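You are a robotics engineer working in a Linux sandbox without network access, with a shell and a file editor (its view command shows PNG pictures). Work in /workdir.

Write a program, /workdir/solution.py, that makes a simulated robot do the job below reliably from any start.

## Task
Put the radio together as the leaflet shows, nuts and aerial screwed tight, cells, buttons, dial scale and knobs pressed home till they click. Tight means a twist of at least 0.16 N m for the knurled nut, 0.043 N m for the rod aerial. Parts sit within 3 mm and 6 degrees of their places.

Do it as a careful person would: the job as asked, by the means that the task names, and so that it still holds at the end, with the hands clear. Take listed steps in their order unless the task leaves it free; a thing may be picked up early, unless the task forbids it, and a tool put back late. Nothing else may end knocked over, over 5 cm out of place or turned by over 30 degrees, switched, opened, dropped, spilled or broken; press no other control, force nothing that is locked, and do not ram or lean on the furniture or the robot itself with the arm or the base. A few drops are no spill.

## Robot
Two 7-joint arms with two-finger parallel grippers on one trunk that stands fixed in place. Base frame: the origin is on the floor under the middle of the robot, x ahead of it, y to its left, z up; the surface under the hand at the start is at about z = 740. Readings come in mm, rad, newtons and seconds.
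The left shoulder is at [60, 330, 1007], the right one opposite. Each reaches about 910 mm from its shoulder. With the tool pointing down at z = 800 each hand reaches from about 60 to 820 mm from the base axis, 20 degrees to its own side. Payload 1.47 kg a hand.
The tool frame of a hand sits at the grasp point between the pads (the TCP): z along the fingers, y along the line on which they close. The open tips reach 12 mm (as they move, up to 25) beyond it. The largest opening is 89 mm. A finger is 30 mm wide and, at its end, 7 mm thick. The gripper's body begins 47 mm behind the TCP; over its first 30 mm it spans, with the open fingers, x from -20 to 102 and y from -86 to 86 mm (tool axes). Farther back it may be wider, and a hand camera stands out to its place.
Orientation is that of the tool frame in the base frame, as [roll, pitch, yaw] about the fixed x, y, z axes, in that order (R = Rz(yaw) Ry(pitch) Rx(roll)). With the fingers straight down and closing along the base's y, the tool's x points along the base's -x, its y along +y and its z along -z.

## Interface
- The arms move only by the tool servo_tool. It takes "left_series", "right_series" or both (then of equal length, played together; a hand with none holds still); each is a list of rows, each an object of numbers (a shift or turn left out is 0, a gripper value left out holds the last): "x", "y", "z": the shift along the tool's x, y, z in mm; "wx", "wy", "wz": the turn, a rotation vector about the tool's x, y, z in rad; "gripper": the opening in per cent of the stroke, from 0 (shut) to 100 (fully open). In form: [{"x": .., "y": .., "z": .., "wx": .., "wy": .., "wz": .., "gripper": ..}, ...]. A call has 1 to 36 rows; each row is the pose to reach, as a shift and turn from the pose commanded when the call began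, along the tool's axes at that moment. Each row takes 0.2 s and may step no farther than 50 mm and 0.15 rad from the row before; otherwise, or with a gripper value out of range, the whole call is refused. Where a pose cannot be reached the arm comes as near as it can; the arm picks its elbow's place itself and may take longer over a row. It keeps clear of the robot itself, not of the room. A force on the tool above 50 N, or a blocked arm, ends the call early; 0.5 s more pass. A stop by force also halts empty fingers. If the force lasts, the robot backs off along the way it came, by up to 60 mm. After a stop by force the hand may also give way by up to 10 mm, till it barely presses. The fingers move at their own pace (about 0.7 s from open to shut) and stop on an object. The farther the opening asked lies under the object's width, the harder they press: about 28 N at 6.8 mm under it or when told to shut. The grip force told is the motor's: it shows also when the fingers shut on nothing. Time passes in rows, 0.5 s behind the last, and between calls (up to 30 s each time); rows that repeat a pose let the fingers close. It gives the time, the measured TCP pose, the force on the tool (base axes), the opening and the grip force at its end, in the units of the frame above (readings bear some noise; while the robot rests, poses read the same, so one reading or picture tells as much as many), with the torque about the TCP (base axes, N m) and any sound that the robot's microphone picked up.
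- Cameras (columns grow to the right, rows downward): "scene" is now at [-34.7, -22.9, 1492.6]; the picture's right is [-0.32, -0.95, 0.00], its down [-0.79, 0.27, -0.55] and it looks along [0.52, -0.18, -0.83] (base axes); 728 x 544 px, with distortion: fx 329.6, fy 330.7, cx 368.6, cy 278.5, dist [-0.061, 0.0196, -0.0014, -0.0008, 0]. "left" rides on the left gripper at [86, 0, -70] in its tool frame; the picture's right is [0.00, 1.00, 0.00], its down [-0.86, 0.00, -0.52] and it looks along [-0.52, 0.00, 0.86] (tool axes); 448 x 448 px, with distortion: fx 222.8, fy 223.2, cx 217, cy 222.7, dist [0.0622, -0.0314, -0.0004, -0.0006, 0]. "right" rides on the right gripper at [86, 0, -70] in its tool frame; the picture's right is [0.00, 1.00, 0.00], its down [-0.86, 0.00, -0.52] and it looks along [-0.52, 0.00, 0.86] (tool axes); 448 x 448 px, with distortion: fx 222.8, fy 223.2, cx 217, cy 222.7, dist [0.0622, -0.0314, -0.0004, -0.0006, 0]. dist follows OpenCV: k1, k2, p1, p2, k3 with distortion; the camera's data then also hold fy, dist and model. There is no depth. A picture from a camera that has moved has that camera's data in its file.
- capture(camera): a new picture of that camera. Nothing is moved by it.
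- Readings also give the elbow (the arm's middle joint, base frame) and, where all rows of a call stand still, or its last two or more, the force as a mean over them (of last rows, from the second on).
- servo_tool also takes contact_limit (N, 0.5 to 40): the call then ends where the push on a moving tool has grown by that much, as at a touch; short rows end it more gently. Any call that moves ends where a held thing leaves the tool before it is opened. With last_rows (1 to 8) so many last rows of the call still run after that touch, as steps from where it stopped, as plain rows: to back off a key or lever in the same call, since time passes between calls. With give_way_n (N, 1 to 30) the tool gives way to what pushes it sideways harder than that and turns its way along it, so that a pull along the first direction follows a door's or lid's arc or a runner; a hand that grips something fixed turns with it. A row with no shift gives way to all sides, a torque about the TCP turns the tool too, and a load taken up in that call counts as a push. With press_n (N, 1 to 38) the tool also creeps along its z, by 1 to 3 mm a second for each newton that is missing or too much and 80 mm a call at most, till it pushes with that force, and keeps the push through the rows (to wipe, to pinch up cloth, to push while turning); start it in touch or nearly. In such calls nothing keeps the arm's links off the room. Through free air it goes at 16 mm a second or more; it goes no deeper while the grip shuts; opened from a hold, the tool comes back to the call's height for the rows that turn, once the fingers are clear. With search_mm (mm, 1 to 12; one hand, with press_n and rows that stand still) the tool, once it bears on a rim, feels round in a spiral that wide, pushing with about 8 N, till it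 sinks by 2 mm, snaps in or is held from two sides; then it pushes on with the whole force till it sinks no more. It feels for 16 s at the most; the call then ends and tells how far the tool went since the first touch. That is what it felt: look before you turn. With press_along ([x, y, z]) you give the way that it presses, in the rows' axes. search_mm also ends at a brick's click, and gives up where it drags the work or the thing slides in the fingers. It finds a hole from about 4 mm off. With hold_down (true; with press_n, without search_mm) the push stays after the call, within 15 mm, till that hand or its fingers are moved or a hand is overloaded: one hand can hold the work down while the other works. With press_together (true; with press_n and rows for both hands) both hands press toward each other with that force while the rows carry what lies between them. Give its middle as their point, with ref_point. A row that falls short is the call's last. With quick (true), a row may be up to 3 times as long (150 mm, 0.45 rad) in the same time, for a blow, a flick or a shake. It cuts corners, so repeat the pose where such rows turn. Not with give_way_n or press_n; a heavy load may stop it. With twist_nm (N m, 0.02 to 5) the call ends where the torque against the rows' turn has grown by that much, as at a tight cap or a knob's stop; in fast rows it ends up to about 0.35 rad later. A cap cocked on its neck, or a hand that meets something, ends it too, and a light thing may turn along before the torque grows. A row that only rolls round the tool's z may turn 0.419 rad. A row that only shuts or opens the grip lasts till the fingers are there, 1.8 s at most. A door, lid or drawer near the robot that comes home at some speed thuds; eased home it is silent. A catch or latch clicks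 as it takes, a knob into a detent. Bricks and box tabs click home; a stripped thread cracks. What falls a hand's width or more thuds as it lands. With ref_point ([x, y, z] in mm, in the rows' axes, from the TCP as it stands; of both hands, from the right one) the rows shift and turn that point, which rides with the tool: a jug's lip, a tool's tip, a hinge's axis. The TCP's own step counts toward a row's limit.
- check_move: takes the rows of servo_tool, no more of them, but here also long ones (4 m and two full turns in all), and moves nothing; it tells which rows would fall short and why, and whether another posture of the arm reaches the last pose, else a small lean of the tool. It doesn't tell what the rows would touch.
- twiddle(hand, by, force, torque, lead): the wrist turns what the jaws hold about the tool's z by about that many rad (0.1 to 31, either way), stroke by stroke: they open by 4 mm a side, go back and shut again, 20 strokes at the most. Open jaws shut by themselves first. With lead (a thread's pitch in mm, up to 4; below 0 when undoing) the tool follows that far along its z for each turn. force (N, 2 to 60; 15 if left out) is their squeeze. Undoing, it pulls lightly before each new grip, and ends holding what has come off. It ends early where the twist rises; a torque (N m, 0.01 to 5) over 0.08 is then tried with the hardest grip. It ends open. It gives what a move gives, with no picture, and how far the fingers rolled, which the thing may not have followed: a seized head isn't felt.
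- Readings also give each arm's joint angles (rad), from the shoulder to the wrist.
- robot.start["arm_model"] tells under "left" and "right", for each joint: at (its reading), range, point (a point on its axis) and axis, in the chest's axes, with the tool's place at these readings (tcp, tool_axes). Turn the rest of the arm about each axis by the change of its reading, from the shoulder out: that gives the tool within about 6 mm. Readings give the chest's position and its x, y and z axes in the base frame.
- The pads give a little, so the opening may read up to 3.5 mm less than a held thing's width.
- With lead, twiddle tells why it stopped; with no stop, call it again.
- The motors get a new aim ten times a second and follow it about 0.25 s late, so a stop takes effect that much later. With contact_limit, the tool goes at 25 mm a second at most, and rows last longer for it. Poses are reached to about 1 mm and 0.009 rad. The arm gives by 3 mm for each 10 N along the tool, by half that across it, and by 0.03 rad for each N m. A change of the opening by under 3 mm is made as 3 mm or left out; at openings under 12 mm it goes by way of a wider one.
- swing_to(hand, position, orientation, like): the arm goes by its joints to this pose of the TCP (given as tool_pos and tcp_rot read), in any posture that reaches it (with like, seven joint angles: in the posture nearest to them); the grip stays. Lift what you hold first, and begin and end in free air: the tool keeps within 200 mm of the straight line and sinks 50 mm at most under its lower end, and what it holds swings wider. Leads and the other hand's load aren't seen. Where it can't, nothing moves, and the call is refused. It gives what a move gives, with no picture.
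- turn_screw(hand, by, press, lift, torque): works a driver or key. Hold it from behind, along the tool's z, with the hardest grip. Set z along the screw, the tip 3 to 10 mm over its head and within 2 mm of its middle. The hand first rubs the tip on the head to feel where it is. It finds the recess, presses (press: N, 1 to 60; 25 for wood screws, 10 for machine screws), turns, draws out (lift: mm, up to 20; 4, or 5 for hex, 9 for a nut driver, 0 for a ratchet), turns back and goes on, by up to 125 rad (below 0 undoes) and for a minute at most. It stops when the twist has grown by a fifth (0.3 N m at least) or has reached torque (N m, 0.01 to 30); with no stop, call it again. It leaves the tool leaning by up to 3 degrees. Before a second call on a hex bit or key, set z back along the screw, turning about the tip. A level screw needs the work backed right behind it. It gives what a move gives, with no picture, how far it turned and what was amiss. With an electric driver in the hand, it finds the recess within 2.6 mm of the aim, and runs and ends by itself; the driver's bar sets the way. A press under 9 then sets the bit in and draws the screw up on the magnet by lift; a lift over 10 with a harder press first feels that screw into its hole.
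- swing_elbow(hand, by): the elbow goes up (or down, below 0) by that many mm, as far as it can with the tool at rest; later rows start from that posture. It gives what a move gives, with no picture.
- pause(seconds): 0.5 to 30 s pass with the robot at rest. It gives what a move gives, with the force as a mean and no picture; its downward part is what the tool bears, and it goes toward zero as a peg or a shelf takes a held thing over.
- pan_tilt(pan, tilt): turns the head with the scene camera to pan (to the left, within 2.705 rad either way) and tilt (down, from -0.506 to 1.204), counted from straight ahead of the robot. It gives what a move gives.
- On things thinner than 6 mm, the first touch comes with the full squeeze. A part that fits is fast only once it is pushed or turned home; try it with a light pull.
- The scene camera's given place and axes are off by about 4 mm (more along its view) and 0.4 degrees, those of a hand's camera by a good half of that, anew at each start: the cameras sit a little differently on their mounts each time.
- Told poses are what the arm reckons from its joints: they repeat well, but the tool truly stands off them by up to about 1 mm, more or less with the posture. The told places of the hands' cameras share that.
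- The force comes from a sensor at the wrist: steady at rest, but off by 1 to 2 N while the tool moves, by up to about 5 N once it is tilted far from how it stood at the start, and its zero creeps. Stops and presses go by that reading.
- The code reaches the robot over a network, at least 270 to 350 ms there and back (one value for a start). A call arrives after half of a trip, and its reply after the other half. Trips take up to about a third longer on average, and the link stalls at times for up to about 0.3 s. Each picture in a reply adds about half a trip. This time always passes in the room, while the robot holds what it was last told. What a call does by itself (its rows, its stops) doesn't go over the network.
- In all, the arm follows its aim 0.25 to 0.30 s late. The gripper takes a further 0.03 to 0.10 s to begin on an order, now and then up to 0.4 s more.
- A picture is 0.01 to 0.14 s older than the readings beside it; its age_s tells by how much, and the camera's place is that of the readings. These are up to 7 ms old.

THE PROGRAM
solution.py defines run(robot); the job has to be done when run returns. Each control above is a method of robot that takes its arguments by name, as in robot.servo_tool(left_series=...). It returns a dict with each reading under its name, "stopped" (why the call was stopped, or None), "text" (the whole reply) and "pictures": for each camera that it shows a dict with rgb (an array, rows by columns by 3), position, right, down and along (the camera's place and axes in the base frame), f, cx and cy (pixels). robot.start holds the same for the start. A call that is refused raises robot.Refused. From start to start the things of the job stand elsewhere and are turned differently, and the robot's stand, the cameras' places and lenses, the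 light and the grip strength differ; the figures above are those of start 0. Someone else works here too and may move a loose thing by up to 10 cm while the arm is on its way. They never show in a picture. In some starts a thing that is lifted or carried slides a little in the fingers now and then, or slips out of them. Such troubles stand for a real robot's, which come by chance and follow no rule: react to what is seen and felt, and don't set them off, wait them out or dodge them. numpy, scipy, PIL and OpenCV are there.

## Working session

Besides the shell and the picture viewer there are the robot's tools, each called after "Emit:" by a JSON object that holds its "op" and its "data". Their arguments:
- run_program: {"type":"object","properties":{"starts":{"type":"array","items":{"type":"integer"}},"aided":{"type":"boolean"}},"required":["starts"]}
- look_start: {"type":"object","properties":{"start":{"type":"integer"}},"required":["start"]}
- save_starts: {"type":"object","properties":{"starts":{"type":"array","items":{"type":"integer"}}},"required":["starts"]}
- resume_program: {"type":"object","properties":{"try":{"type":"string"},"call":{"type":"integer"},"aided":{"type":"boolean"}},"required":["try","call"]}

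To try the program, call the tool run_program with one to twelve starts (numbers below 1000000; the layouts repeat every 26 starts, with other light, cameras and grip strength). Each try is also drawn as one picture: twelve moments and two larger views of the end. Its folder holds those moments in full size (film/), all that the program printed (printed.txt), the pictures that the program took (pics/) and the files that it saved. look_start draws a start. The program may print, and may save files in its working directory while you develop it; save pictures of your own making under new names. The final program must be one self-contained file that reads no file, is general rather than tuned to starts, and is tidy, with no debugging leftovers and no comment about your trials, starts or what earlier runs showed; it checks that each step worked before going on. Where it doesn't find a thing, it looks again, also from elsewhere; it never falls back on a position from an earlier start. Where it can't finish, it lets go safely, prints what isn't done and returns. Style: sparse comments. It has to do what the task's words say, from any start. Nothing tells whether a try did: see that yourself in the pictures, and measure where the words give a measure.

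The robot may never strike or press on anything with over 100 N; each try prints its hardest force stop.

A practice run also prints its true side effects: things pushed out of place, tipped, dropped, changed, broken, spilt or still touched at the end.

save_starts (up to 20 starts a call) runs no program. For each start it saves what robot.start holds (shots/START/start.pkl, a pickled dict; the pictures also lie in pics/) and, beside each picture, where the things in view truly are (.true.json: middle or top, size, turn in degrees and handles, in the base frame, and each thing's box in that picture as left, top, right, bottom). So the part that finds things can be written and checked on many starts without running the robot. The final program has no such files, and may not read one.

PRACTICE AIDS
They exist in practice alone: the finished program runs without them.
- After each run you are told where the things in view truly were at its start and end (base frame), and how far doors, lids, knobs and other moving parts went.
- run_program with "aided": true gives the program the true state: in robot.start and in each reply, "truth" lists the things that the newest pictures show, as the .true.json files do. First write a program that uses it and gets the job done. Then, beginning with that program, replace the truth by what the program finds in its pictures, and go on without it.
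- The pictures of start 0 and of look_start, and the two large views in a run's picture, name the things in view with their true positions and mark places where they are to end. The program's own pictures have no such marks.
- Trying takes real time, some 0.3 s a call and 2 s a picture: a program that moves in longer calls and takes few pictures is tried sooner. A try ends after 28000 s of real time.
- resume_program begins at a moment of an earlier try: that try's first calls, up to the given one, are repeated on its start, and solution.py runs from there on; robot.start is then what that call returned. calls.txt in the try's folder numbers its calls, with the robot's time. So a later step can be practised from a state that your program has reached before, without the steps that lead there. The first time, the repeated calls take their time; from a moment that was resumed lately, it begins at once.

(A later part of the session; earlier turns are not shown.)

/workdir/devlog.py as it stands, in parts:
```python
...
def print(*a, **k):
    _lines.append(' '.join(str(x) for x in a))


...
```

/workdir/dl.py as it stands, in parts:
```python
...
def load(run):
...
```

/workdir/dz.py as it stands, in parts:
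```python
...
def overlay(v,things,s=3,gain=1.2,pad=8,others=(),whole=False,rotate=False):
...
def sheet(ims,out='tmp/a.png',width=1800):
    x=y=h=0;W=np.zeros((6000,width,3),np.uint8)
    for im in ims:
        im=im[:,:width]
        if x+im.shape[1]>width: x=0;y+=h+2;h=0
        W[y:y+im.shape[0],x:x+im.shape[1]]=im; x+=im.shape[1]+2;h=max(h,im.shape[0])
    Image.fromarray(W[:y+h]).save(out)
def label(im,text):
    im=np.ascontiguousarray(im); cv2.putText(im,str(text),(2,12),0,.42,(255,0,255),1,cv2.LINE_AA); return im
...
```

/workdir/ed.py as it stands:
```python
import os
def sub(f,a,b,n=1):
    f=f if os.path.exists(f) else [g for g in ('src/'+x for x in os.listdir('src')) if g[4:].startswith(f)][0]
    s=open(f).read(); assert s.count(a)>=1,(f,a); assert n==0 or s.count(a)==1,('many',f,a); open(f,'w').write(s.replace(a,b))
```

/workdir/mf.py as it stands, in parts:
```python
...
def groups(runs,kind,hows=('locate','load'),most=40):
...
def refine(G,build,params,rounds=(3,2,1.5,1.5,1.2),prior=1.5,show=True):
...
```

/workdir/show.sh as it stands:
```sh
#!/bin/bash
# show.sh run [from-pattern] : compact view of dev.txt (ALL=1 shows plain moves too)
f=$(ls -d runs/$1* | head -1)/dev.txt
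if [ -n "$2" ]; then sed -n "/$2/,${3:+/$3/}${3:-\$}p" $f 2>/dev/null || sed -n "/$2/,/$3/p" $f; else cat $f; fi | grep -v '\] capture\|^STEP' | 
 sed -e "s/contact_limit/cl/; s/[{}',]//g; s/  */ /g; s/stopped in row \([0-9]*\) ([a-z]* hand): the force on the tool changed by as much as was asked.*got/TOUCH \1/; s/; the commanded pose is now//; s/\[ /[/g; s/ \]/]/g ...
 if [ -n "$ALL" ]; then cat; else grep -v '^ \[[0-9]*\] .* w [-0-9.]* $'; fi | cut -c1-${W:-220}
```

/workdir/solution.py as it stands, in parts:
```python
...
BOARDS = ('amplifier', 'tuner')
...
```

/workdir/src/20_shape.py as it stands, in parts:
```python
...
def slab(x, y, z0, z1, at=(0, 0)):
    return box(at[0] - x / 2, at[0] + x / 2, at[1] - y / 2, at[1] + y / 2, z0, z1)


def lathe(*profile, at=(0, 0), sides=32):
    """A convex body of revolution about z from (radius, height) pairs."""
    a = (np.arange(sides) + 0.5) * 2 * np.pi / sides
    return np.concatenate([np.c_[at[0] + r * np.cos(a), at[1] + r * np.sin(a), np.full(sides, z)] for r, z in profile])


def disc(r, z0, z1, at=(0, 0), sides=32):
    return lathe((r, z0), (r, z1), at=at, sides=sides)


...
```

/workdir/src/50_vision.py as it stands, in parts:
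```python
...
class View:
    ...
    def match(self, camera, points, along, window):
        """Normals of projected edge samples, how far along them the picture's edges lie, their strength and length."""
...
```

View /workdir/tmp/a.png

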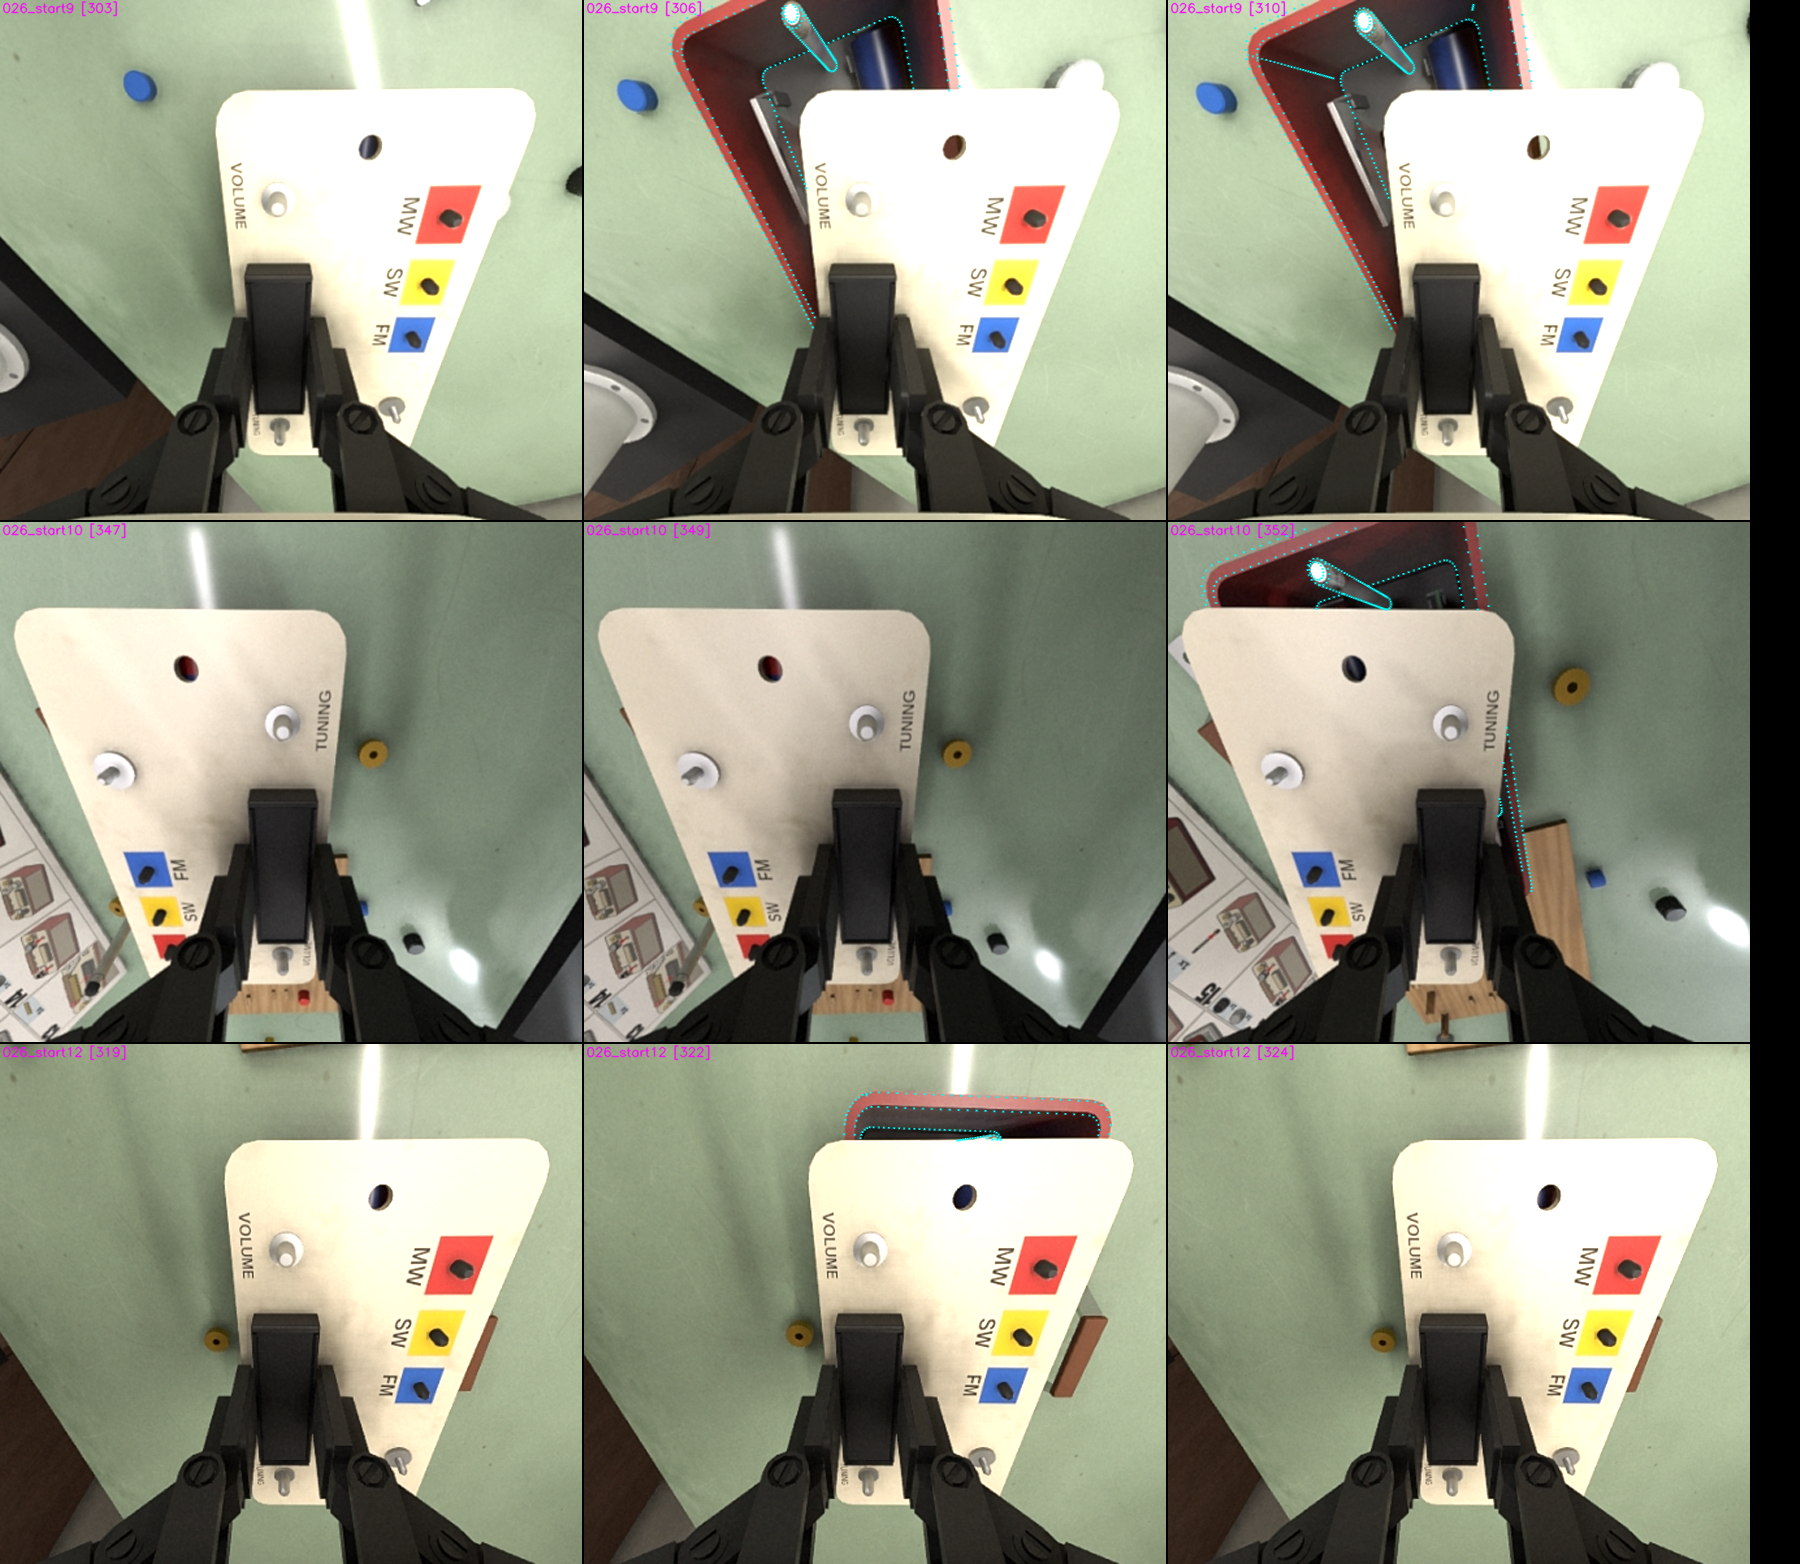

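```bash
cd /workdir && cat > an.py <<'E'
"""an.py run-prefix : anomalies in dev.txt files"""
import sys,glob,re
import numpy as np
for d in sorted(glob.glob(f'runs/{sys.argv[1]}*'),key=lambda d:int(d.split('start')[1])):
    step=''; out=[]; n=''
    for l in open(d+'/dev.txt'):
        l=l.strip(); v=lambda k=0:np.array(re.findall(r'\[([^\]]*)\]',l)[k].split(),float); s=None
        m=re.match(r'\[(\d+)\]',l)
        if m: n=m[1]
        if l.startswith('==='): step=l.split()[1]+l.split()[2][:4]
        elif l.startswith('locate'):
            if 'False' in l: s='lost'
            elif np.linalg.norm(v(1))>9: s=f'moved{np.linalg.norm(v(1)):.0f}'
        elif l.startswith('radio ') and 'searched' not in l:
            if np.linalg.norm(v()[:2])>2.5 or abs(v()[3])>20: s=f'radio{np.linalg.norm(v()[:2]):.0f}/{v()[3]:.0f}'
        elif l.startswith('down'):
            if float(l.split()[1])>=1.5: s='blocked'+l.split()[1]
        elif l.startswith('inspect'):
            a,b=map(float,l.split()[1:3])
            if a<.35 or np.linalg.norm(v()[:3])>2.5: s=f'insp({a},{b},{v()[:3].round(1).tolist()})'
        elif l.startswith('fetch'): s=l
        elif ': the ' in l[:20] or ': no ' in l[:20] or ': there ' in l[:20]: s='"'+l.split(': ',1)[1][4:44]+'"'
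        elif 'thud' in l: s='THUD'
        elif 'REFUSED' in l: s='REFUSED'
        elif l.startswith('Traceback') or 'Error' in l: s=l
        if s: out.append((step,n,s))
    txt='';last=None
    for st,n,s in out[:int(sys.argv[2]) if len(sys.argv)>2 else 30]:
        txt+=(f' |{st}@{n}' if st!=last else '')+' '+s; last=st
    print(d[5:],txt)
E
python3 an.py 026 40 | cut -c1-1200
```

```text
026_start1  |0tran@51 "transformer is nowhere to be seen" "transformer is nowhere to be seen" "transformer is nowhere to be seen" "transformer is nowhere to be seen" "transformer is nowhere to be seen" "transformer is nowhere to be seen"
026_start2  |0tran@50 "transformer is nowhere to be seen" "transformer is nowhere to be seen" "transformer is nowhere to be seen" "transformer is nowhere to be seen" "transformer is nowhere to be seen" "transformer is nowhere to be seen"
026_start3  |0tran@50 "transformer is nowhere to be seen" "transformer is nowhere to be seen" "transformer is nowhere to be seen" "transformer is nowhere to be seen" "transformer is nowhere to be seen" "transformer is nowhere to be seen"
026_start4  |0tran@41 THUD "transformer slipped out of the right han" moved146 "fingers met something over the transform" fetch transformer "fingers met something over the transform" blocked2.6 blocked2.5 |1spea@160 blocked31.8 blocked31.8 insp(0.39,0.67,[-0.2, -1.2, -2.4]) |2ampl@196 blocked11.8 blocked21.9 blocked12.1 blocked26.2 blocked22.2 blocked22.0 blocked11.9 blocked22.0 blocked11.7 blocked21.6 blocked12.0 "amplifier does not go in" "radio is not where it was" lost lost "radio is not where it was" "radio is not where it was" lost "radio is not where it was" "radio is not where it was"
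026_start5  |0tran@30 fetch transformer |1spea@111 insp(0.3,0.6,[-0.0, -1.8, -3.9]) |5cell@204 blocked40.7 |7rod@244 fetch rod "fingers met something over the rod" fetch rod "fingers met something over the rod" fetch rod "fingers met something over the rod" fetch rod |8cabi@350 "front of the cabinet cannot be made out" "front of the cabinet cannot be made out" "front of the cabinet cannot be made out" "front of the cabinet cannot be made out" "front of the cabinet cannot be made out" "front of the cabinet cannot be made out"
026_start6  |0tran@30 fetch transformer insp(0.53,0.6,[-0.7, 0.5, -2.7]) |1spea@85 fetch speaker fetch speaker fetch speaker fetch speaker "speaker cannot be held as its place asks" fetch speaker fetch speaker fetch speaker fetch speaker "speaker cannot be held as its place asks" fetch speaker fetch speaker fetch speaker fetch speaker "speaker cannot be held as its place asks" fetch speaker fetch speaker fetch speaker fetch speaker "speaker cannot be held as its place asks" fetch speaker fetch speaker fetch speaker fetch speaker "speaker cannot be held as its place asks" fetch speaker fetch speaker fetch speaker fetch speaker "speaker cannot be held as its place asks"
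026_start7  |0tran@51 insp(0.53,0.63,[3.8, -0.8, 3.1]) |1spea@51 fetch speaker |4cell@179 insp(0.59,0.62,[0.8, -0.2, 3.0]) |5cell@199 blocked40.9 |8cabi@266 "front of the cabinet cannot be made out" "front of the cabinet cannot be made out" "front of the cabinet cannot be made out" "front of the cabinet cannot be made out" "front of the cabinet cannot be made out" "front of the cabinet cannot be made out"
026_start8  |0tran@52 insp(0.58,0.68,[-0.8, 0.1, -2.4]) |3tune@138 insp(0.29,0.5,[-0.2, 0.4, 0.1]) |8cabi@250 "front of the cabinet cannot be made out" "front of the cabinet cannot be made out" "front of the cabinet cannot be made out" "front of the cabinet cannot be made out" "front of the cabinet cannot be made out" "front of the cabinet cannot be made out"
026_start9  |0tran@52 insp(0.48,0.61,[-0.8, 0.5, -3.5]) |1spea@88 insp(0.48,0.71,[0.5, -1.2, -2.4]) |4cell@159 blocked21.7 blocked21.9 |5cell@196 blocked22.1 |9pane@303 radio42/-306 radio3/-4 blocked18.6 radio16/309 "place has moved away under the hand" radio11/-6 radio35/15 "place has moved away under the hand" "radio is not where it was" radio9/-5 radio9/-1 |11nut@430 radio12/-158 |12nut@430 fetch nut "nut slipped out of the left hand" moved53 fetch nut insp(0.21,0.74,[0.4, -1.8, 0.8]) |17volu@657 blocked2.8 blocked4.4 |18tuni@705 radio3/7
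026_start10  |0tran@53 insp(0.48,0.61,[-0.5, 0.4, -3.5]) |1spea@67 REFUSED blocked31.7 blocked32.2 |2ampl@123 insp(0.39,0.38,[0.3, -2.6, -0.3]) |3tune@148 insp(0.29,0.53,[-0.2, 0.1, -0.2]) |5cell@178 fetch cell blocked22.5 |6cell@232 fetch cell |9pane@347 "radio is not where it was" radio27/-259 radio4/-86 blocked19.1 "radio is not where it was" "panel slipped out of the right hand" moved30 "radio is not where it was" "radio is not where it was" radio74/338 radio6/-5 blocked19.1 radio8/1 blocked18.9 radio33/-189 "place has moved away under the hand"
026_start11  |0tran@30 fetch transformer "and can get at the transformer" lost lost lost "transformer is nowhere to be seen" "transformer is nowhere to be seen" "transformer is nowhere to be seen" "transformer is nowhere to be seen" fetch transformer "and can get at the transformer"
026_start12  |0tran@53 insp(0.53,0.64,[-0.6, 0.6, -3.7]) |1spea@53 fetch speaker blocked29.7 blocked32.3 insp(0.53,0.73,[-0.1, -1.1, -2.6]) |9pane@319 radio14/33 radio15/-31 "place has moved away under the hand" radio3/-2 radio5/0 blocked19.3 radio9/1 |10hand@356 blocked11.5 |11nut@423 insp(0.19,0.21,[-0.8, 0.8, -1.0]) |12nut@423 fetch nut radio8/-139 |13red@525 blocked5.0 blocked5.0 blocked4.9 blocked4.9 blocked5.1 blocked5.1 blocked5.2 blocked3.8 blocked4.8 blocked5.0 blocked3.7 "red button does not go in" blocked3.8 blocked4.1 blocked3.8 blocked3.0 blocked3.9 blocked3.9 blocked3.2 blocked3.1 blocked3.9 blocked3.7 |15blue@666 fetch blue button |17volu@764 blocked3.2
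```

```bash
cd /workdir && cat > q.py <<'E'
from mf import *
ims=[]
for kind in ('transformer','speaker'):
    G=groups(['026_start5','026_start8','026_start9','026_start12'],kind,('locate','load','inspect'),100)
    for how in ('locate','load','inspect'):
        g=[x for x in G if x[0]==how]; g=g[::max(1,len(g)//4)][:4 if how!='inspect' else 2]
        ims+=[label(overlay(vs[-1],[t],355,others=o,pad=8),f'{name[4:]} {vs[-1].n} {how}') for how,t,vs,o,name in g]
sheet(ims)
E
python3 q.py; python3 - <<'E'
import json
for t in json.load(open('/workdir/shots/0/pics/000_scene.true.json'))['things']: print(t)
E
```

```text
{'name': 'radio chassis', 'centre': [556.0, -286.0, 796.0], 'size': [178.0, 92.0, 113.0], 'yaw': -90.0, 'tilt': 0, 'foot_top_z': [740.0, 853.0], 'box': [355, 203, 420, 255]}
{'name': 'transformer', 'centre': [701.0, 112.0, 755.0], 'size': [24.0, 13.0, 22.0], 'yaw': -24.0, 'tilt': 24, 'foot_top_z': [740.0, 770.0]}
{'name': 'square speaker', 'centre': [278.0, -59.0, 750.0], 'size': [58.0, 21.0, 58.0], 'yaw': -140.0, 'tilt': 90, 'foot_top_z': [740.0, 760.0], 'box': [324, 328, 357, 359]}
{'name': 'amplifier board', 'centre': [654.0, -13.0, 783.0], 'size': [44.0, 10.0, 70.0], 'yaw': -90.0, 'tilt': 3, 'foot_top_z': [748.0, 818.0], 'box': [277, 218, 297, 235]}
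{'name': 'tuner board', 'centre': [655.0, -89.0, 778.0], 'size': [56.0, 10.0, 60.0], 'yaw': -90.0, 'tilt': 2, 'foot_top_z': [748.0, 808.0], 'box': [302, 211, 323, 229]}
{'name': 'ferrite rod', 'centre': [534.0, 65.0, 754.0], 'size': [100.0, 13.0, 13.0], 'yaw': -90.0, 'tilt': 0, 'foot_top_z': [748.0, 761.0], 'box': [252, 265, 289, 278]}
{'name': 'radio cabinet', 'centre': [683.0, -544.0, 784.0], 'size': [178.0, 92.0, 88.0], 'yaw': -123.0, 'tilt': 0, 'foot_top_z': [740.0, 828.0], 'box': [420, 167, 476, 204]}
{'name': 'control panel', 'centre': [489.0, -553.0, 750.0], 'size': [178.0, 92.0, 21.0], 'yaw': 86.0, 'tilt': 0, 'foot_top_z': [740.0, 761.0], 'box': [445, 213, 509, 247]}
{'name': 'carrying handle', 'centre': [645.0, -295.0, 758.0], 'size': [172.0, 16.0, 37.0], 'yaw': -90.0, 'tilt': 0, 'foot_top_z': [740.0, 777.0], 'box': [353, 203, 406, 224]}
{'name': 'radio cell', 'centre': [759.0, 71.0, 753.0], 'size': [49.0, 25.0, 25.0], 'yaw': 39.0, 'tilt': 0, 'foot_top_z': [740.0, 765.0], 'box': [253, 214, 266, 223]}
{'name': 'radio cell', 'centre': [374.0, 96.0, 753.0], 'size': [49.0, 25.0, 25.0], 'yaw': 59.0, 'tilt': 0, 'foot_top_z': [740.0, 765.0], 'box': [258, 319, 281, 332]}
{'name': 'radio cell', 'centre': [620.0, 113.0, 761.0], 'size': [49.0, 25.0, 25.0], 'yaw': -40.0, 'tilt': 0, 'foot_top_z': [748.0, 773.0], 'box': [239, 250, 254, 261]}
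{'name': 'knurled nut', 'centre': [711.0, -270.0, 746.0], 'size': [22.0, 22.0, 13.0], 'yaw': 161.0, 'tilt': 0, 'foot_top_z': [740.0, 753.0], 'box': [363, 198, 369, 205]}
{'name': 'knurled nut', 'centre': [405.0, -104.0, 746.0], 'size': [22.0, 22.0, 13.0], 'yaw': 156.0, 'tilt': 0, 'foot_top_z': [740.0, 753.0], 'box': [339, 289, 347, 298]}
{'name': 'red band button', 'centre': [602.0, -67.0, 754.0], 'size': [16.0, 16.0, 13.0], 'yaw': -171.0, 'tilt': 0, 'foot_top_z': [748.0, 761.0], 'box': [309, 237, 315, 244]}
{'name': 'yellow band button', 'centre': [708.0, -129.0, 746.0], 'size': [16.0, 16.0, 13.0], 'yaw': -19.0, 'tilt': 0, 'foot_top_z': [740.0, 753.0], 'box': [322, 210, 326, 216]}
```

View /workdir/tmp/a.png

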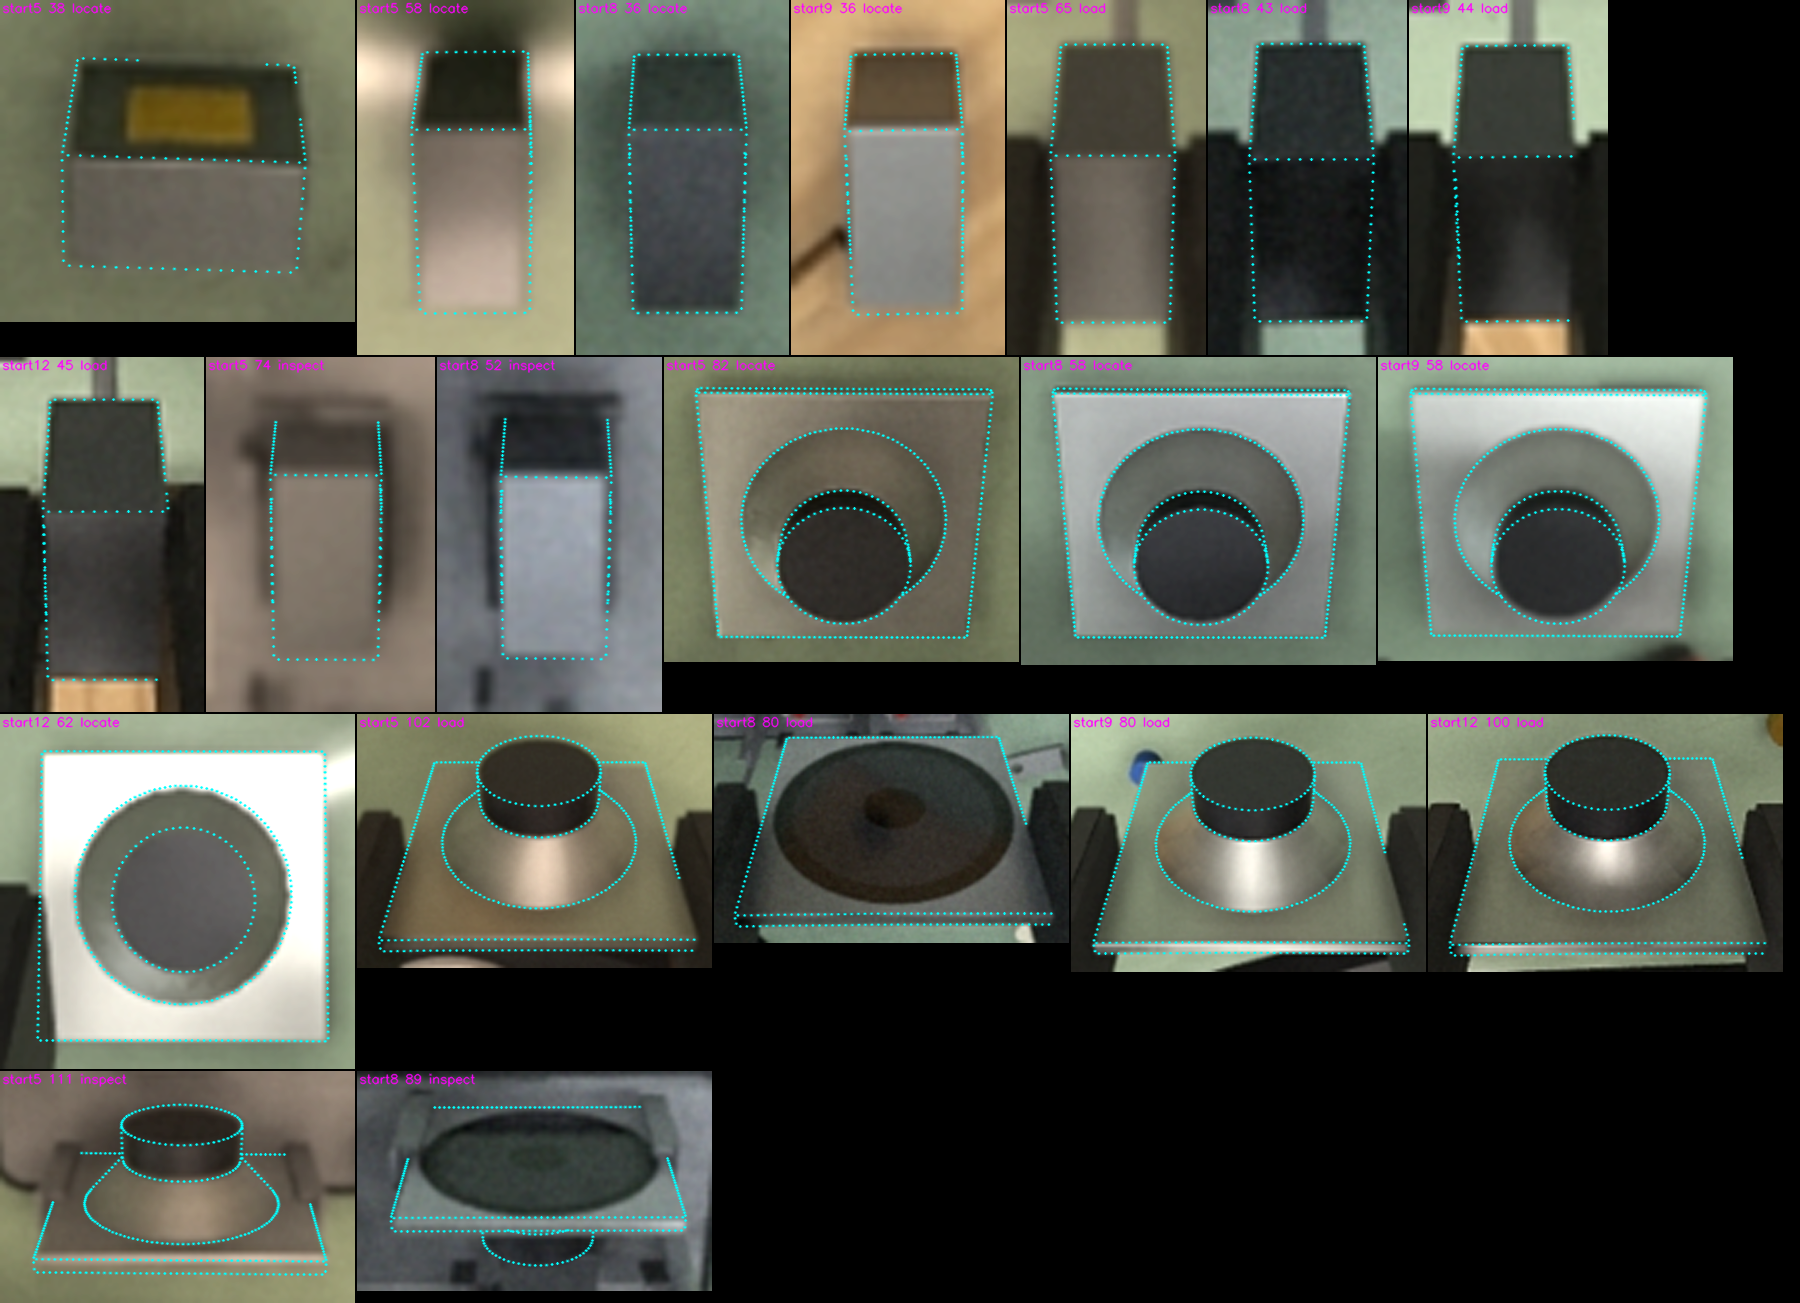

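```bash
cd /workdir && cat > ins.py <<'E'
"""ins.py run-prefix step... : per try the offsets at entry and outcome"""
import sys,glob,re
import numpy as np
np.set_printoptions(precision=1,suppress=True,linewidth=200)
for k in sys.argv[2:]:
  for d in sorted(glob.glob(f'runs/{sys.argv[1]}*'),key=lambda d:int(d.split('start')[1])):
    step=''; out=[]
    for l in open(d+'/dev.txt'):
        l=l.strip(); v=lambda k=0:np.array(re.findall(r'\[([^\]]*)\]',l)[k].split(),float)
        if l.startswith('==='): step=l.split()[1]
        if step!=k: continue
        if l.startswith('at entry'): e=v()
        if l.startswith('down'): out.append(f"{e[0]:.1f},{e[1]:.1f}>{l.split()[1]}"+(f"@{v()[0]:.1f},{v()[1]:.1f} F{np.linalg.norm(v(1)[:2]):.1f}" if float(l.split()[1])<1.5 else ''))
        if l.startswith('inspect'): out.append('I'+' '.join(l.split()[1:3])+str(v().round(1)[:3]))
    if out: print(k,d[5:8],d.split('start')[1],' '.join(out[:12]))
E
python3 ins.py 026 0 1 2 3 4 5 6 7
```

```text
0 026 4 0.0,-0.6>2.6 1.7,-0.8>2.5 -1.5,-0.0>-1.7@-1.4,0.1 F0.5 I0.44 0.51[-0.7  0.7 -2.3]
0 026 5 -0.6,-0.2>-1.0@-0.3,-0.7 F1.1 I0.51 0.55[-0.6  0.3 -1.7]
0 026 6 -0.0,0.1>-0.8@-0.1,0.6 F0.2 I0.53 0.6[-0.7  0.5 -2.7]
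0 026 7 0.5,-0.0>-0.6@-0.1,-0.1 F0.2 I0.53 0.63[ 3.8 -0.8  3.1]
0 026 8 -0.1,0.5>-1.4@-0.4,0.1 F0.3 I0.58 0.68[-0.8  0.1 -2.4]
0 026 9 0.2,0.0>-1.2@0.0,-0.0 F0.4 I0.48 0.61[-0.8  0.5 -3.5]
0 026 10 -0.1,-1.1>-0.7@-0.1,0.2 F0.2 I0.48 0.61[-0.5  0.4 -3.5]
0 026 12 -0.1,0.1>-1.6@-0.2,-0.1 F0.7 I0.53 0.64[-0.6  0.6 -3.7]
1 026 4 -0.2,0.3>31.8 -0.3,1.6>31.8 -0.4,-1.6>-1.1@-0.3,-1.1 F0.4 I0.39 0.67[-0.2 -1.2 -2.4]
1 026 5 -0.0,-0.5>-1.4@0.2,-0.2 F0.4 I0.3 0.6[-0.  -1.8 -3.9]
1 026 7 0.2,0.5>-0.7@0.3,-0.4 F0.3 I0.57 0.67[ 0.3  1.1 -1.4]
1 026 8 -0.7,-0.2>-0.1@-0.9,-0.4 F1.1 I0.39 0.5[-0.8  1.  -1.5]
1 026 9 0.2,0.5>-1.0@0.2,0.2 F0.8 I0.48 0.71[ 0.5 -1.2 -2.4]
1 026 10 -0.0,0.1>31.7 0.2,1.4>32.2 -0.3,-1.5>-1.1@0.1,-1.1 F0.3 I0.56 0.71[ 0.2 -0.7 -1.6]
1 026 12 -0.5,0.1>29.7 0.1,1.1>32.3 0.1,-1.3>-0.9@0.1,-1.5 F0.3 I0.53 0.73[-0.1 -1.1 -2.6]
2 026 4 -0.7,0.1>11.8 -1.1,-0.1>21.9 1.5,0.3>12.1 -0.1,0.8>26.2 -0.1,-2.0>22.2 -2.5,0.0>22.0 1.9,-0.2>11.9 -1.5,1.5>22.0 1.1,-1.6>11.7 -0.8,-1.5>21.6 0.7,1.2>12.0
2 026 5 0.4,-0.4>0.6@0.4,0.4 F1.2 I0.37 0.36[-0.  -1.   0.5]
2 026 7 0.4,-0.2>0.2@0.6,-0.5 F1.0 I0.51 0.53[ 0.1 -0.1  0.5]
2 026 8 -0.4,-0.8>-0.1@-0.2,-0.8 F0.9 I0.52 0.63[-0.3  0.2  0.5]
2 026 9 -0.4,-0.3>0.1@-0.2,-0.1 F0.4 I0.56 0.49[-0.1 -1.3 -0.3]
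2 026 10 -0.1,-0.2>0.1@-0.3,0.8 F0.9 I0.39 0.38[ 0.3 -2.6 -0.3]
2 026 12 -0.2,-0.5>-0.0@-0.0,-0.1 F0.8 I0.58 0.68[-0.2 -0.2 -0. ]
3 026 5 0.0,-0.2>0.2@0.1,0.4 F0.2 I0.39 0.49[ 0.3 -0.7 -0. ]
3 026 7 -0.3,-0.3>0.5@-0.3,-0.1 F0.9 I0.6 0.64[-0.4 -0.5  0.2]
3 026 8 -0.5,-0.5>-0.6@-0.4,-0.2 F0.9 I0.29 0.5[-0.2  0.4  0.1]
3 026 9 -0.1,0.1>0.0@-0.4,0.5 F0.9 I0.4 0.52[-0.3 -2.3 -0.1]
3 026 10 -0.3,0.0>-0.5@-0.0,0.5 F0.4 I0.29 0.53[-0.2  0.1 -0.2]
3 026 12 0.7,-0.2>-0.4@0.4,0.4 F0.6 I0.38 0.46[0.  0.7 0.1]
4 026 5 0.1,0.2>-0.5@0.1,0.2 F0.2 I0.47 0.53[-0.  -0.  -0.7]
4 026 7 0.4,-0.2>-0.5@0.6,-0.2 F0.1 I0.59 0.62[ 0.8 -0.2  3. ]
4 026 8 -0.3,-0.1>-0.8@0.2,-0.1 F0.0 I0.52 0.55[-0.  -0.1 -0.6]
4 026 9 0.2,0.7>21.7 1.3,-0.3>21.9 -1.1,-0.1>-0.8@-1.1,0.0 F0.4 I0.59 0.56[0.2 0.2 1.8]
4 026 10 -0.3,-0.2>-0.7@0.5,0.1 F1.1 I0.64 0.65[0.5 0.  0.6]
4 026 12 -0.2,0.1>-1.0@0.0,-0.2 F0.8 I0.68 0.63[ 0.5 -0.   1.3]
5 026 5 0.3,0.3>40.7 1.3,-0.5>-0.5@0.6,-0.1 F0.3 I0.57 0.61[-0.4  0.3  0. ]
5 026 7 -0.5,0.8>40.9 0.7,0.1>-0.7@0.9,0.0 F0.5 I0.69 0.71[ 0.5 -0.1  1.5]
5 026 8 0.5,0.1>-0.5@-0.2,0.0 F0.6 I0.65 0.66[ 0.3  0.  -0.2]
5 026 9 0.1,-0.1>22.1 -1.1,0.0>-0.4@-1.1,0.4 F0.9 I0.66 0.69[0.4 0.2 0.2]
5 026 10 -0.1,0.2>22.5 -1.2,0.5>-0.1@-0.5,0.4 F1.2 I0.68 0.7[ 0.6  0.2 -0.1]
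5 026 12 0.3,-0.2>-0.5@0.2,0.1 F0.7 I0.69 0.68[ 0.1 -0.   0.3]
6 026 5 -0.5,0.3>-0.9@-0.3,0.2 F1.1 I0.52 0.58[-0.7  0.1  0.8]
6 026 7 -0.5,0.2>-0.4@-0.2,-0.2 F0.8 I0.65 0.68[-1.1  0.   1.6]
6 026 8 -0.1,-0.4>0.8@-0.2,0.2 F0.4 I0.59 0.64[ 0.6 -0.  -0.8]
6 026 9 0.1,0.2>-0.3@-0.1,0.5 F0.8 I0.69 0.71[ 0.1  0.2 -0.2]
6 026 10 -1.2,-0.5>-0.5@-0.5,0.1 F0.8 I0.64 0.65[ 0.3  0.2 -0.2]
6 026 12 -0.0,-0.1>-0.2@-0.1,-0.1 F1.3 I0.71 0.71[-0.1  0.2  0.3]
7 026 5 -0.1,0.3>-0.9@-0.1,0.4 F0.8 I0.39 0.53[ 1.6 -0.2  0.7]
7 026 7 0.3,-0.4>-0.0@0.3,-0.6 F0.6 I0.58 0.6[-0.2 -0.1  1.4]
7 026 8 0.2,-0.2>-0.7@0.1,0.1 F0.1 I0.56 0.58[-0.3  0.2 -1.3]
7 026 9 -0.4,0.1>-0.3@-0.7,0.5 F0.6 I0.55 0.61[-0.8  0.1 -0.3]
7 026 10 -0.4,0.6>-0.2@0.2,0.1 F0.8 I0.6 0.62[ 0.2 -0.2  0.4]
7 026 12 -0.9,-0.4>0.0@-0.9,-0.0 F1.3 I0.61 0.63[-0.5 -0.  -1. ]
```

```bash
cd /workdir && cat > q.py <<'E'
from mf import *
R=['026_start5','026_start7','026_start8','026_start9','026_start10','026_start12']
G=groups(R,'transformer',('locate','load'),24)
refine(G,lambda x,y,z,a,b,c:[(slab(x,y,0,z),'iron'),(slab(a,y+.5,b,c),'yellow')],dict(x=24,y=13,z=22,a=12.7,b=6,c=18))
G=groups(R,'speaker',('locate','load'),24)
refine(G,lambda r,h0,h1,s,t,R0,r1,f:[(disc(r,h0,h1),'dark'),(slab(s,s,0,t),'steel'),(lathe((R0,t),(r1,h0)),'steel'),(disc(f,-.15,0),'plain')],dict(r=13.1,h0=13,h1=21,s=58,t=3,R0=22,r1=13,f=26))
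ims=[]
for kind in BOARDS:
    G=groups(R,kind,('locate','load','inspect'),100)
    for how in ('locate','load','inspect'):
        g=[x for x in G if x[0]==how]; g=g[::max(1,len(g)//3)][:3]
        ims+=[label(overlay(v,[t],355,others=o,pad=8),f'{name[4:]} {v.n} {how}') for how,t,vs,o,name in g for v in vs][:4]
sheet(ims)
E
python3 q.py
```

```text
3 0.601 {'x': 23.87, 'y': 12.76, 'z': 21.85, 'a': 13.49, 'b': 6.3, 'c': 17.05}
2 0.628 {'x': 23.83, 'y': 12.67, 'z': 21.77, 'a': 13.73, 'b': 6.0, 'c': 16.47}
1.5 0.639 {'x': 23.83, 'y': 12.63, 'z': 21.67, 'a': 13.88, 'b': 6.0, 'c': 16.11}
1.5 0.64 {'x': 23.8, 'y': 12.6, 'z': 21.6, 'a': 13.78, 'b': 6.0, 'c': 15.78}
1.2 0.641 {'x': 23.82, 'y': 12.57, 'z': 21.51, 'a': 13.69, 'b': 6.0, 'c': 15.84}
sd [0.09 0.03 0.13 1.3  1.5  0.79]
3 0.655 {'r': 12.99, 'h0': 12.61, 'h1': 20.33, 's': 57.89, 't': 2.62, 'R0': 21.97, 'r1': 12.94, 'f': 26.61}
2 0.714 {'r': 12.96, 'h0': 12.61, 'h1': 20.3, 's': 57.85, 't': 2.61, 'R0': 21.96, 'r1': 12.78, 'f': 26.68}
1.5 0.734 {'r': 12.94, 'h0': 12.64, 'h1': 20.33, 's': 57.82, 't': 2.63, 'R0': 21.94, 'r1': 12.94, 'f': 26.69}
1.5 0.717 {'r': 12.94, 'h0': 12.54, 'h1': 20.33, 's': 57.79, 't': 2.64, 'R0': 21.93, 'r1': 12.66, 'f': 26.69}
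1.2 0.728 {'r': 12.93, 'h0': 12.62, 'h1': 20.35, 's': 57.76, 't': 2.67, 'R0': 21.92, 'r1': 12.52, 'f': 26.68}
sd [0.02 0.04 0.04 0.04 0.03 0.02 1.15 0.03]
```

View /workdir/tmp/a.png

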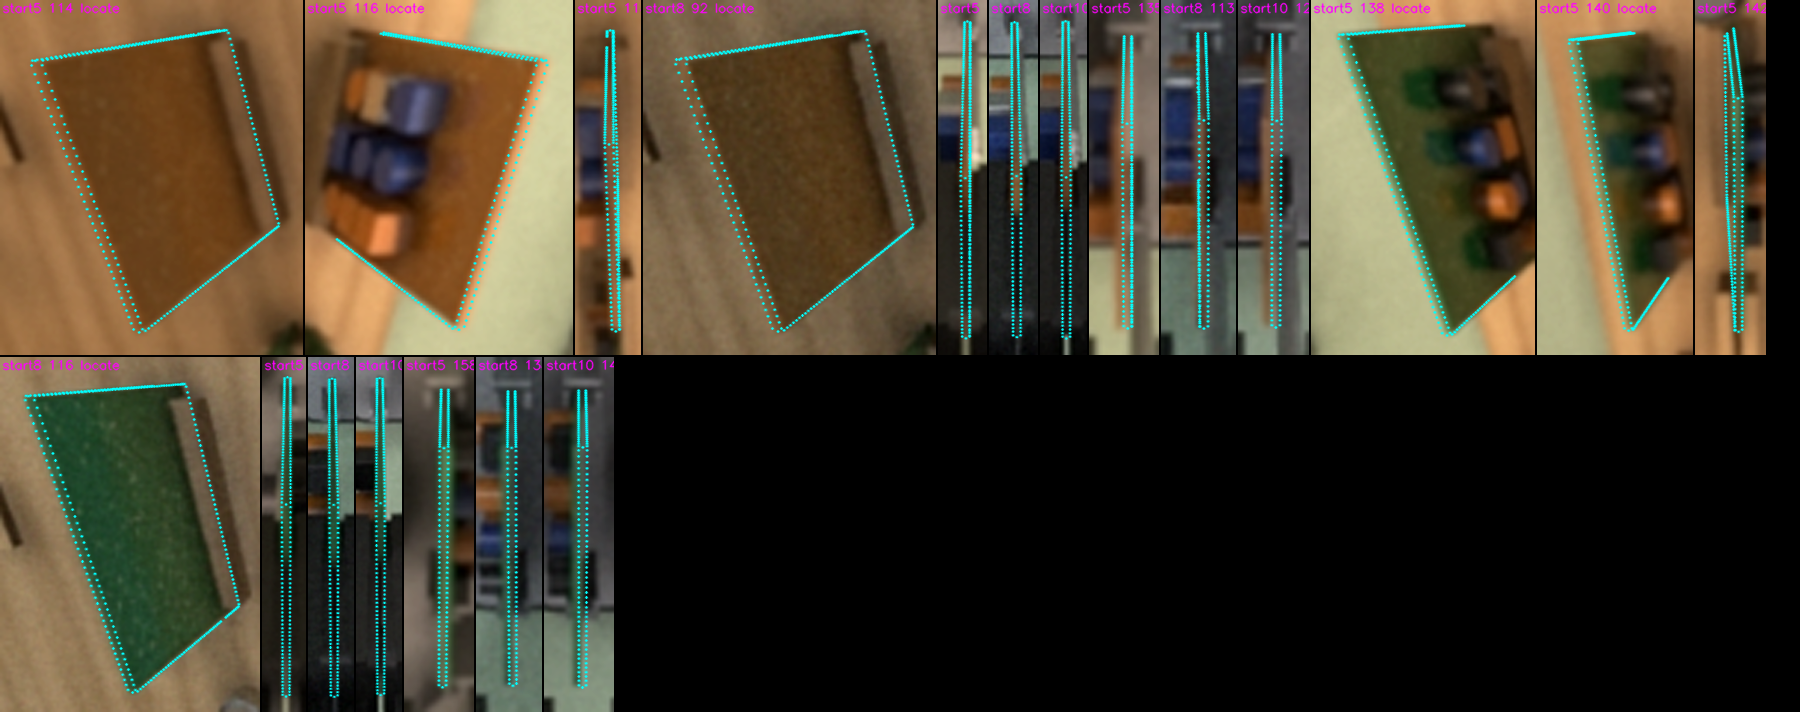

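```bash
cd /workdir && cat > q.py <<'E'
from ed import sub
sub('30',"""[(slab(24, 13, 0, 22), 'iron'), (slab(12.7, 13.4, 6, 18), 'yellow')]""","""[(slab(23.8, 12.6, 0, 21.8), 'iron'), (slab(13.6, 13.1, 5.8, 16), 'yellow')]""")
sub('30',"""[(disc(13.1, 13, 21), 'dark'), (slab(58, 58, 0, 3), 'steel'), (lathe((22, 3), (13, 13)), 'steel')]""","""[(disc(12.95, 12.6, 20.35), 'dark'), (slab(57.8, 57.8, 0, 2.65), 'steel'), (lathe((21.9, 2.65), (12.8, 12.6)), 'steel'), (disc(26.7, -0.15, 0), 'plain')]""")
E
python3 q.py; python3 ins.py 026 8 9 10 11 12 13 14 15 16 17 18 19 | cut -c1-260;  W=260 ./show.sh 026_start12 '=== 11' '=== 13' | grep -v 'pause\|radio sea'
```

```text
8 026 9 0.3,-0.3>-0.3@-0.2,0.6 F1.2 I0.83 0.88[-0.3 -0.7 -1.1]
8 026 10 -0.1,0.2>0.2@-0.6,0.6 F0.1 I0.84 0.85[-0.6 -0.5 -0.7]
8 026 12 -0.6,0.3>0.2@-0.6,0.4 F1.1 I0.79 0.8[-0.2  0.2  0.4]
9 026 9 0.4,0.1>18.6 0.4,0.2>0.1@0.0,0.1 F1.4 I0.76 0.77[0.2 0.  0.4]
9 026 10 -0.3,-0.2>19.1 -0.1,0.2>19.1 0.8,-0.4>18.9
9 026 12 -0.3,-0.4>19.3 -1.2,-0.4>0.2@-0.6,-0.3 F1.7 I0.79 0.8[ 0.1  0.6 -0.2]
10 026 9 -0.1,-0.0>-0.2@-0.4,0.2 F1.5 I0.64 0.68[ 0.2 -0.1 -0.9]
10 026 12 -0.2,0.0>11.5 -0.8,0.3>-0.6@-0.7,0.2 F1.0 I0.66 0.69[-0.2  0.  -0.8]
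11 026 9 0.5,0.3>0.7@0.4,0.4 F2.4 I0.63 0.68[ 0.7 -1.1 -1.8]
11 026 12 -0.2,0.4>0.5@-0.3,0.5 F2.2 I0.19 0.21[-0.8  0.8 -1. ]
12 026 9 -0.3,0.0>-1.6@-0.1,-0.5 F0.6 I0.21 0.74[ 0.4 -1.8  0.8]
12 026 12 0.2,0.2>0.7@0.2,0.6 F2.2 I0.68 0.71[-0.3 -1.2 -1.2]
13 026 9 0.1,0.3>-1.2@0.4,1.2 F2.1 I0.46 0.49[0.2 0.9 0.3]
13 026 12 -0.1,0.7>5.0 0.3,1.7>5.0 -0.6,-1.3>4.9 1.0,0.1>4.9 -0.9,0.3>5.1 0.1,2.1>5.1 0.3,-1.9>5.2 1.7,1.7>3.8 -0.9,-1.6>4.8 -1.4,0.7>5.0 1.3,-1.6>3.7 -0.2,0.3>3.8
14 026 9 -0.5,0.1>1.0@-0.3,-0.2 F0.6 I0.43 0.53[ 0.1  0.5 -0.4]
14 026 12 -0.8,-0.5>-1.3@-0.3,-0.4 F0.7 I0.47 0.49[ 0.2  0.5 -0.7]
15 026 9 -0.2,-0.2>-1.3@-0.3,-0.1 F0.3 I0.43 0.52[0.2 1.2 0.8]
15 026 12 0.4,-0.3>-1.7@0.2,-0.2 F1.5 I0.48 0.57[0.1 1.3 0.6]
16 026 9 0.5,0.2>1.3@0.1,-0.7 F0.2 I0.89 0.92[ 0.  -0.1  0.1]
16 026 12 -0.3,0.3>1.4@-0.0,-0.2 F2.2 I0.85 0.92[-0.2  0.1  0.2]
17 026 9 -0.7,-0.6>2.8 0.3,1.4>4.4 -0.1,-0.9>-1.6@-0.0,-1.3 F0.2 I0.6 0.64[-0.  -1.1 -1.5]
17 026 12 -0.2,-0.6>3.2 -0.5,0.8>4.8 -0.3,-1.1>-1.3@-0.1,-1.3 F1.7 I0.66 0.64[ 0.1 -1.1 -1.4]
18 026 9 -0.1,-0.5>-1.7@-0.4,-0.1 F0.3 I0.5 0.5[-0.2 -0.4  0. ]
19 026 9 -0.1,0.1>-0.3@-0.3,0.2 F0.2 I0.64 0.7[-0.6  0.1 -1.6]
=== 11 nut at call 364
 locate nut True 0.8 [443.7 -408.97 746.58] moved [-0.05 1.28 0.] tilt 0.0
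 load 0.53 [-0.39 0.01 -0.36] free 0.68 [-2.21 -0. 1.13 -0.41 -5.2 -0.01] 1.8
 radio 0.71 [-0.13 0.32 0.34 -0.68]
 load 0.69 [0.01 0.01 0.01] free 0.69 [0.03 0.02 -0.01 -0.73 -0.58 0.01] 1.9
 radio 0.76 [0.2 -0.19 0.01 -0.28]
 at entry 0 0 [-0.22 0.44 -0.04 2.67 -3.95 -2.61]
 down 0.5 [-0.33 0.54 0.46 2.67 -3.95 -2.61] [-1.8 1.2 4.3]
 [386] 706.6 twidd r by: 30 lead: 1.0 torque: 0.16 [545.3 -282.1 880.7] F [-0.3 1.6 0.6] w 0.0 fingers rolled: 2.618 | strokes: 2 | stopped: the grip shut on nothing
 twist 0.0
 twist 0.0
 twist 0.0
 twist 0.0
 twist 0.0
 twist 0.0
 twist 0.007
 twist 0.007
 twist 0.0
 twist 0.003
 radio 0.69 [-0.01 0.34 -0.17 0.51]
 inspect 0.19 0.21 [-0.85 0.83 -0.96 25.78 2.48 0.24]
=== 12 nut at call 423
 fetch nut
 locate nut True 0.86 [657.66 121.79 746.58] moved [-2.75 0.21 0.] tilt 0.0
 locate nut True 0.76 [301.72 -270.65 746.58] moved [1.75 -0.83 0.4] tilt 0.0
 load 0.6 [0.12 -0.07 0.11] free 0.67 [-1.2 -0.05 1.59 -0.26 -3.08 0.14] 1.9
 radio 0.7 [0.05 -0.18 -0.33 0.68]
 load 0.68 [0.02 0. 0.02] free 0.68 [0.2 0. -0.16 -0.51 0.4 -0.14] 1.9
 radio 0.72 [-0.09 0.04 0.25 -1.24]
 at entry 0 0 [0.2 0.23 0.58 3.7 0.95 -2.66]
 down 0.7 [0.17 0.63 0.68 3.7 0.95 -2.66] [-1.2 1.8 3.3]
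 [465] 882.2 twidd r by: 30 lead: 1.0 torque: 0.16 [533.0 -431.8 875.9] F [0.1 1.6 0.3] w 32.8 fingers rolled: 18.675 | strokes: 7
 [466] 951.7 twidd r by: 30 lead: 1.0 torque: 0.16 [531.6 -432.5 872.5] F [-0.1 1.4 0.2] w 33.5 fingers rolled: 18.85 | strokes: 7
 [467] 983.4 twidd r by: 30 lead: 1.0 torque: 0.16 [531.5 -432.1 872.3] F [0.0 1.6 0.3] w 33.5 fingers rolled: 3.56 | strokes: 4 | stopped: the twist at the wrist rose to the torque asked for
 twist 0.103
 twist 0.13
 twist 0.09
 twist 0.103
 twist 0.133
 twist 0.127
 twist 0.157
 twist 0.143
 twist 0.123
 twist 0.11
 radio 0.66 [7.84 -0.11 -0.2 -139.25]
 inspect 0.68 0.71 [-0.27 -1.15 -1.18 0.41 -0.03 -3.83]
=== 13 red button at call 504
```

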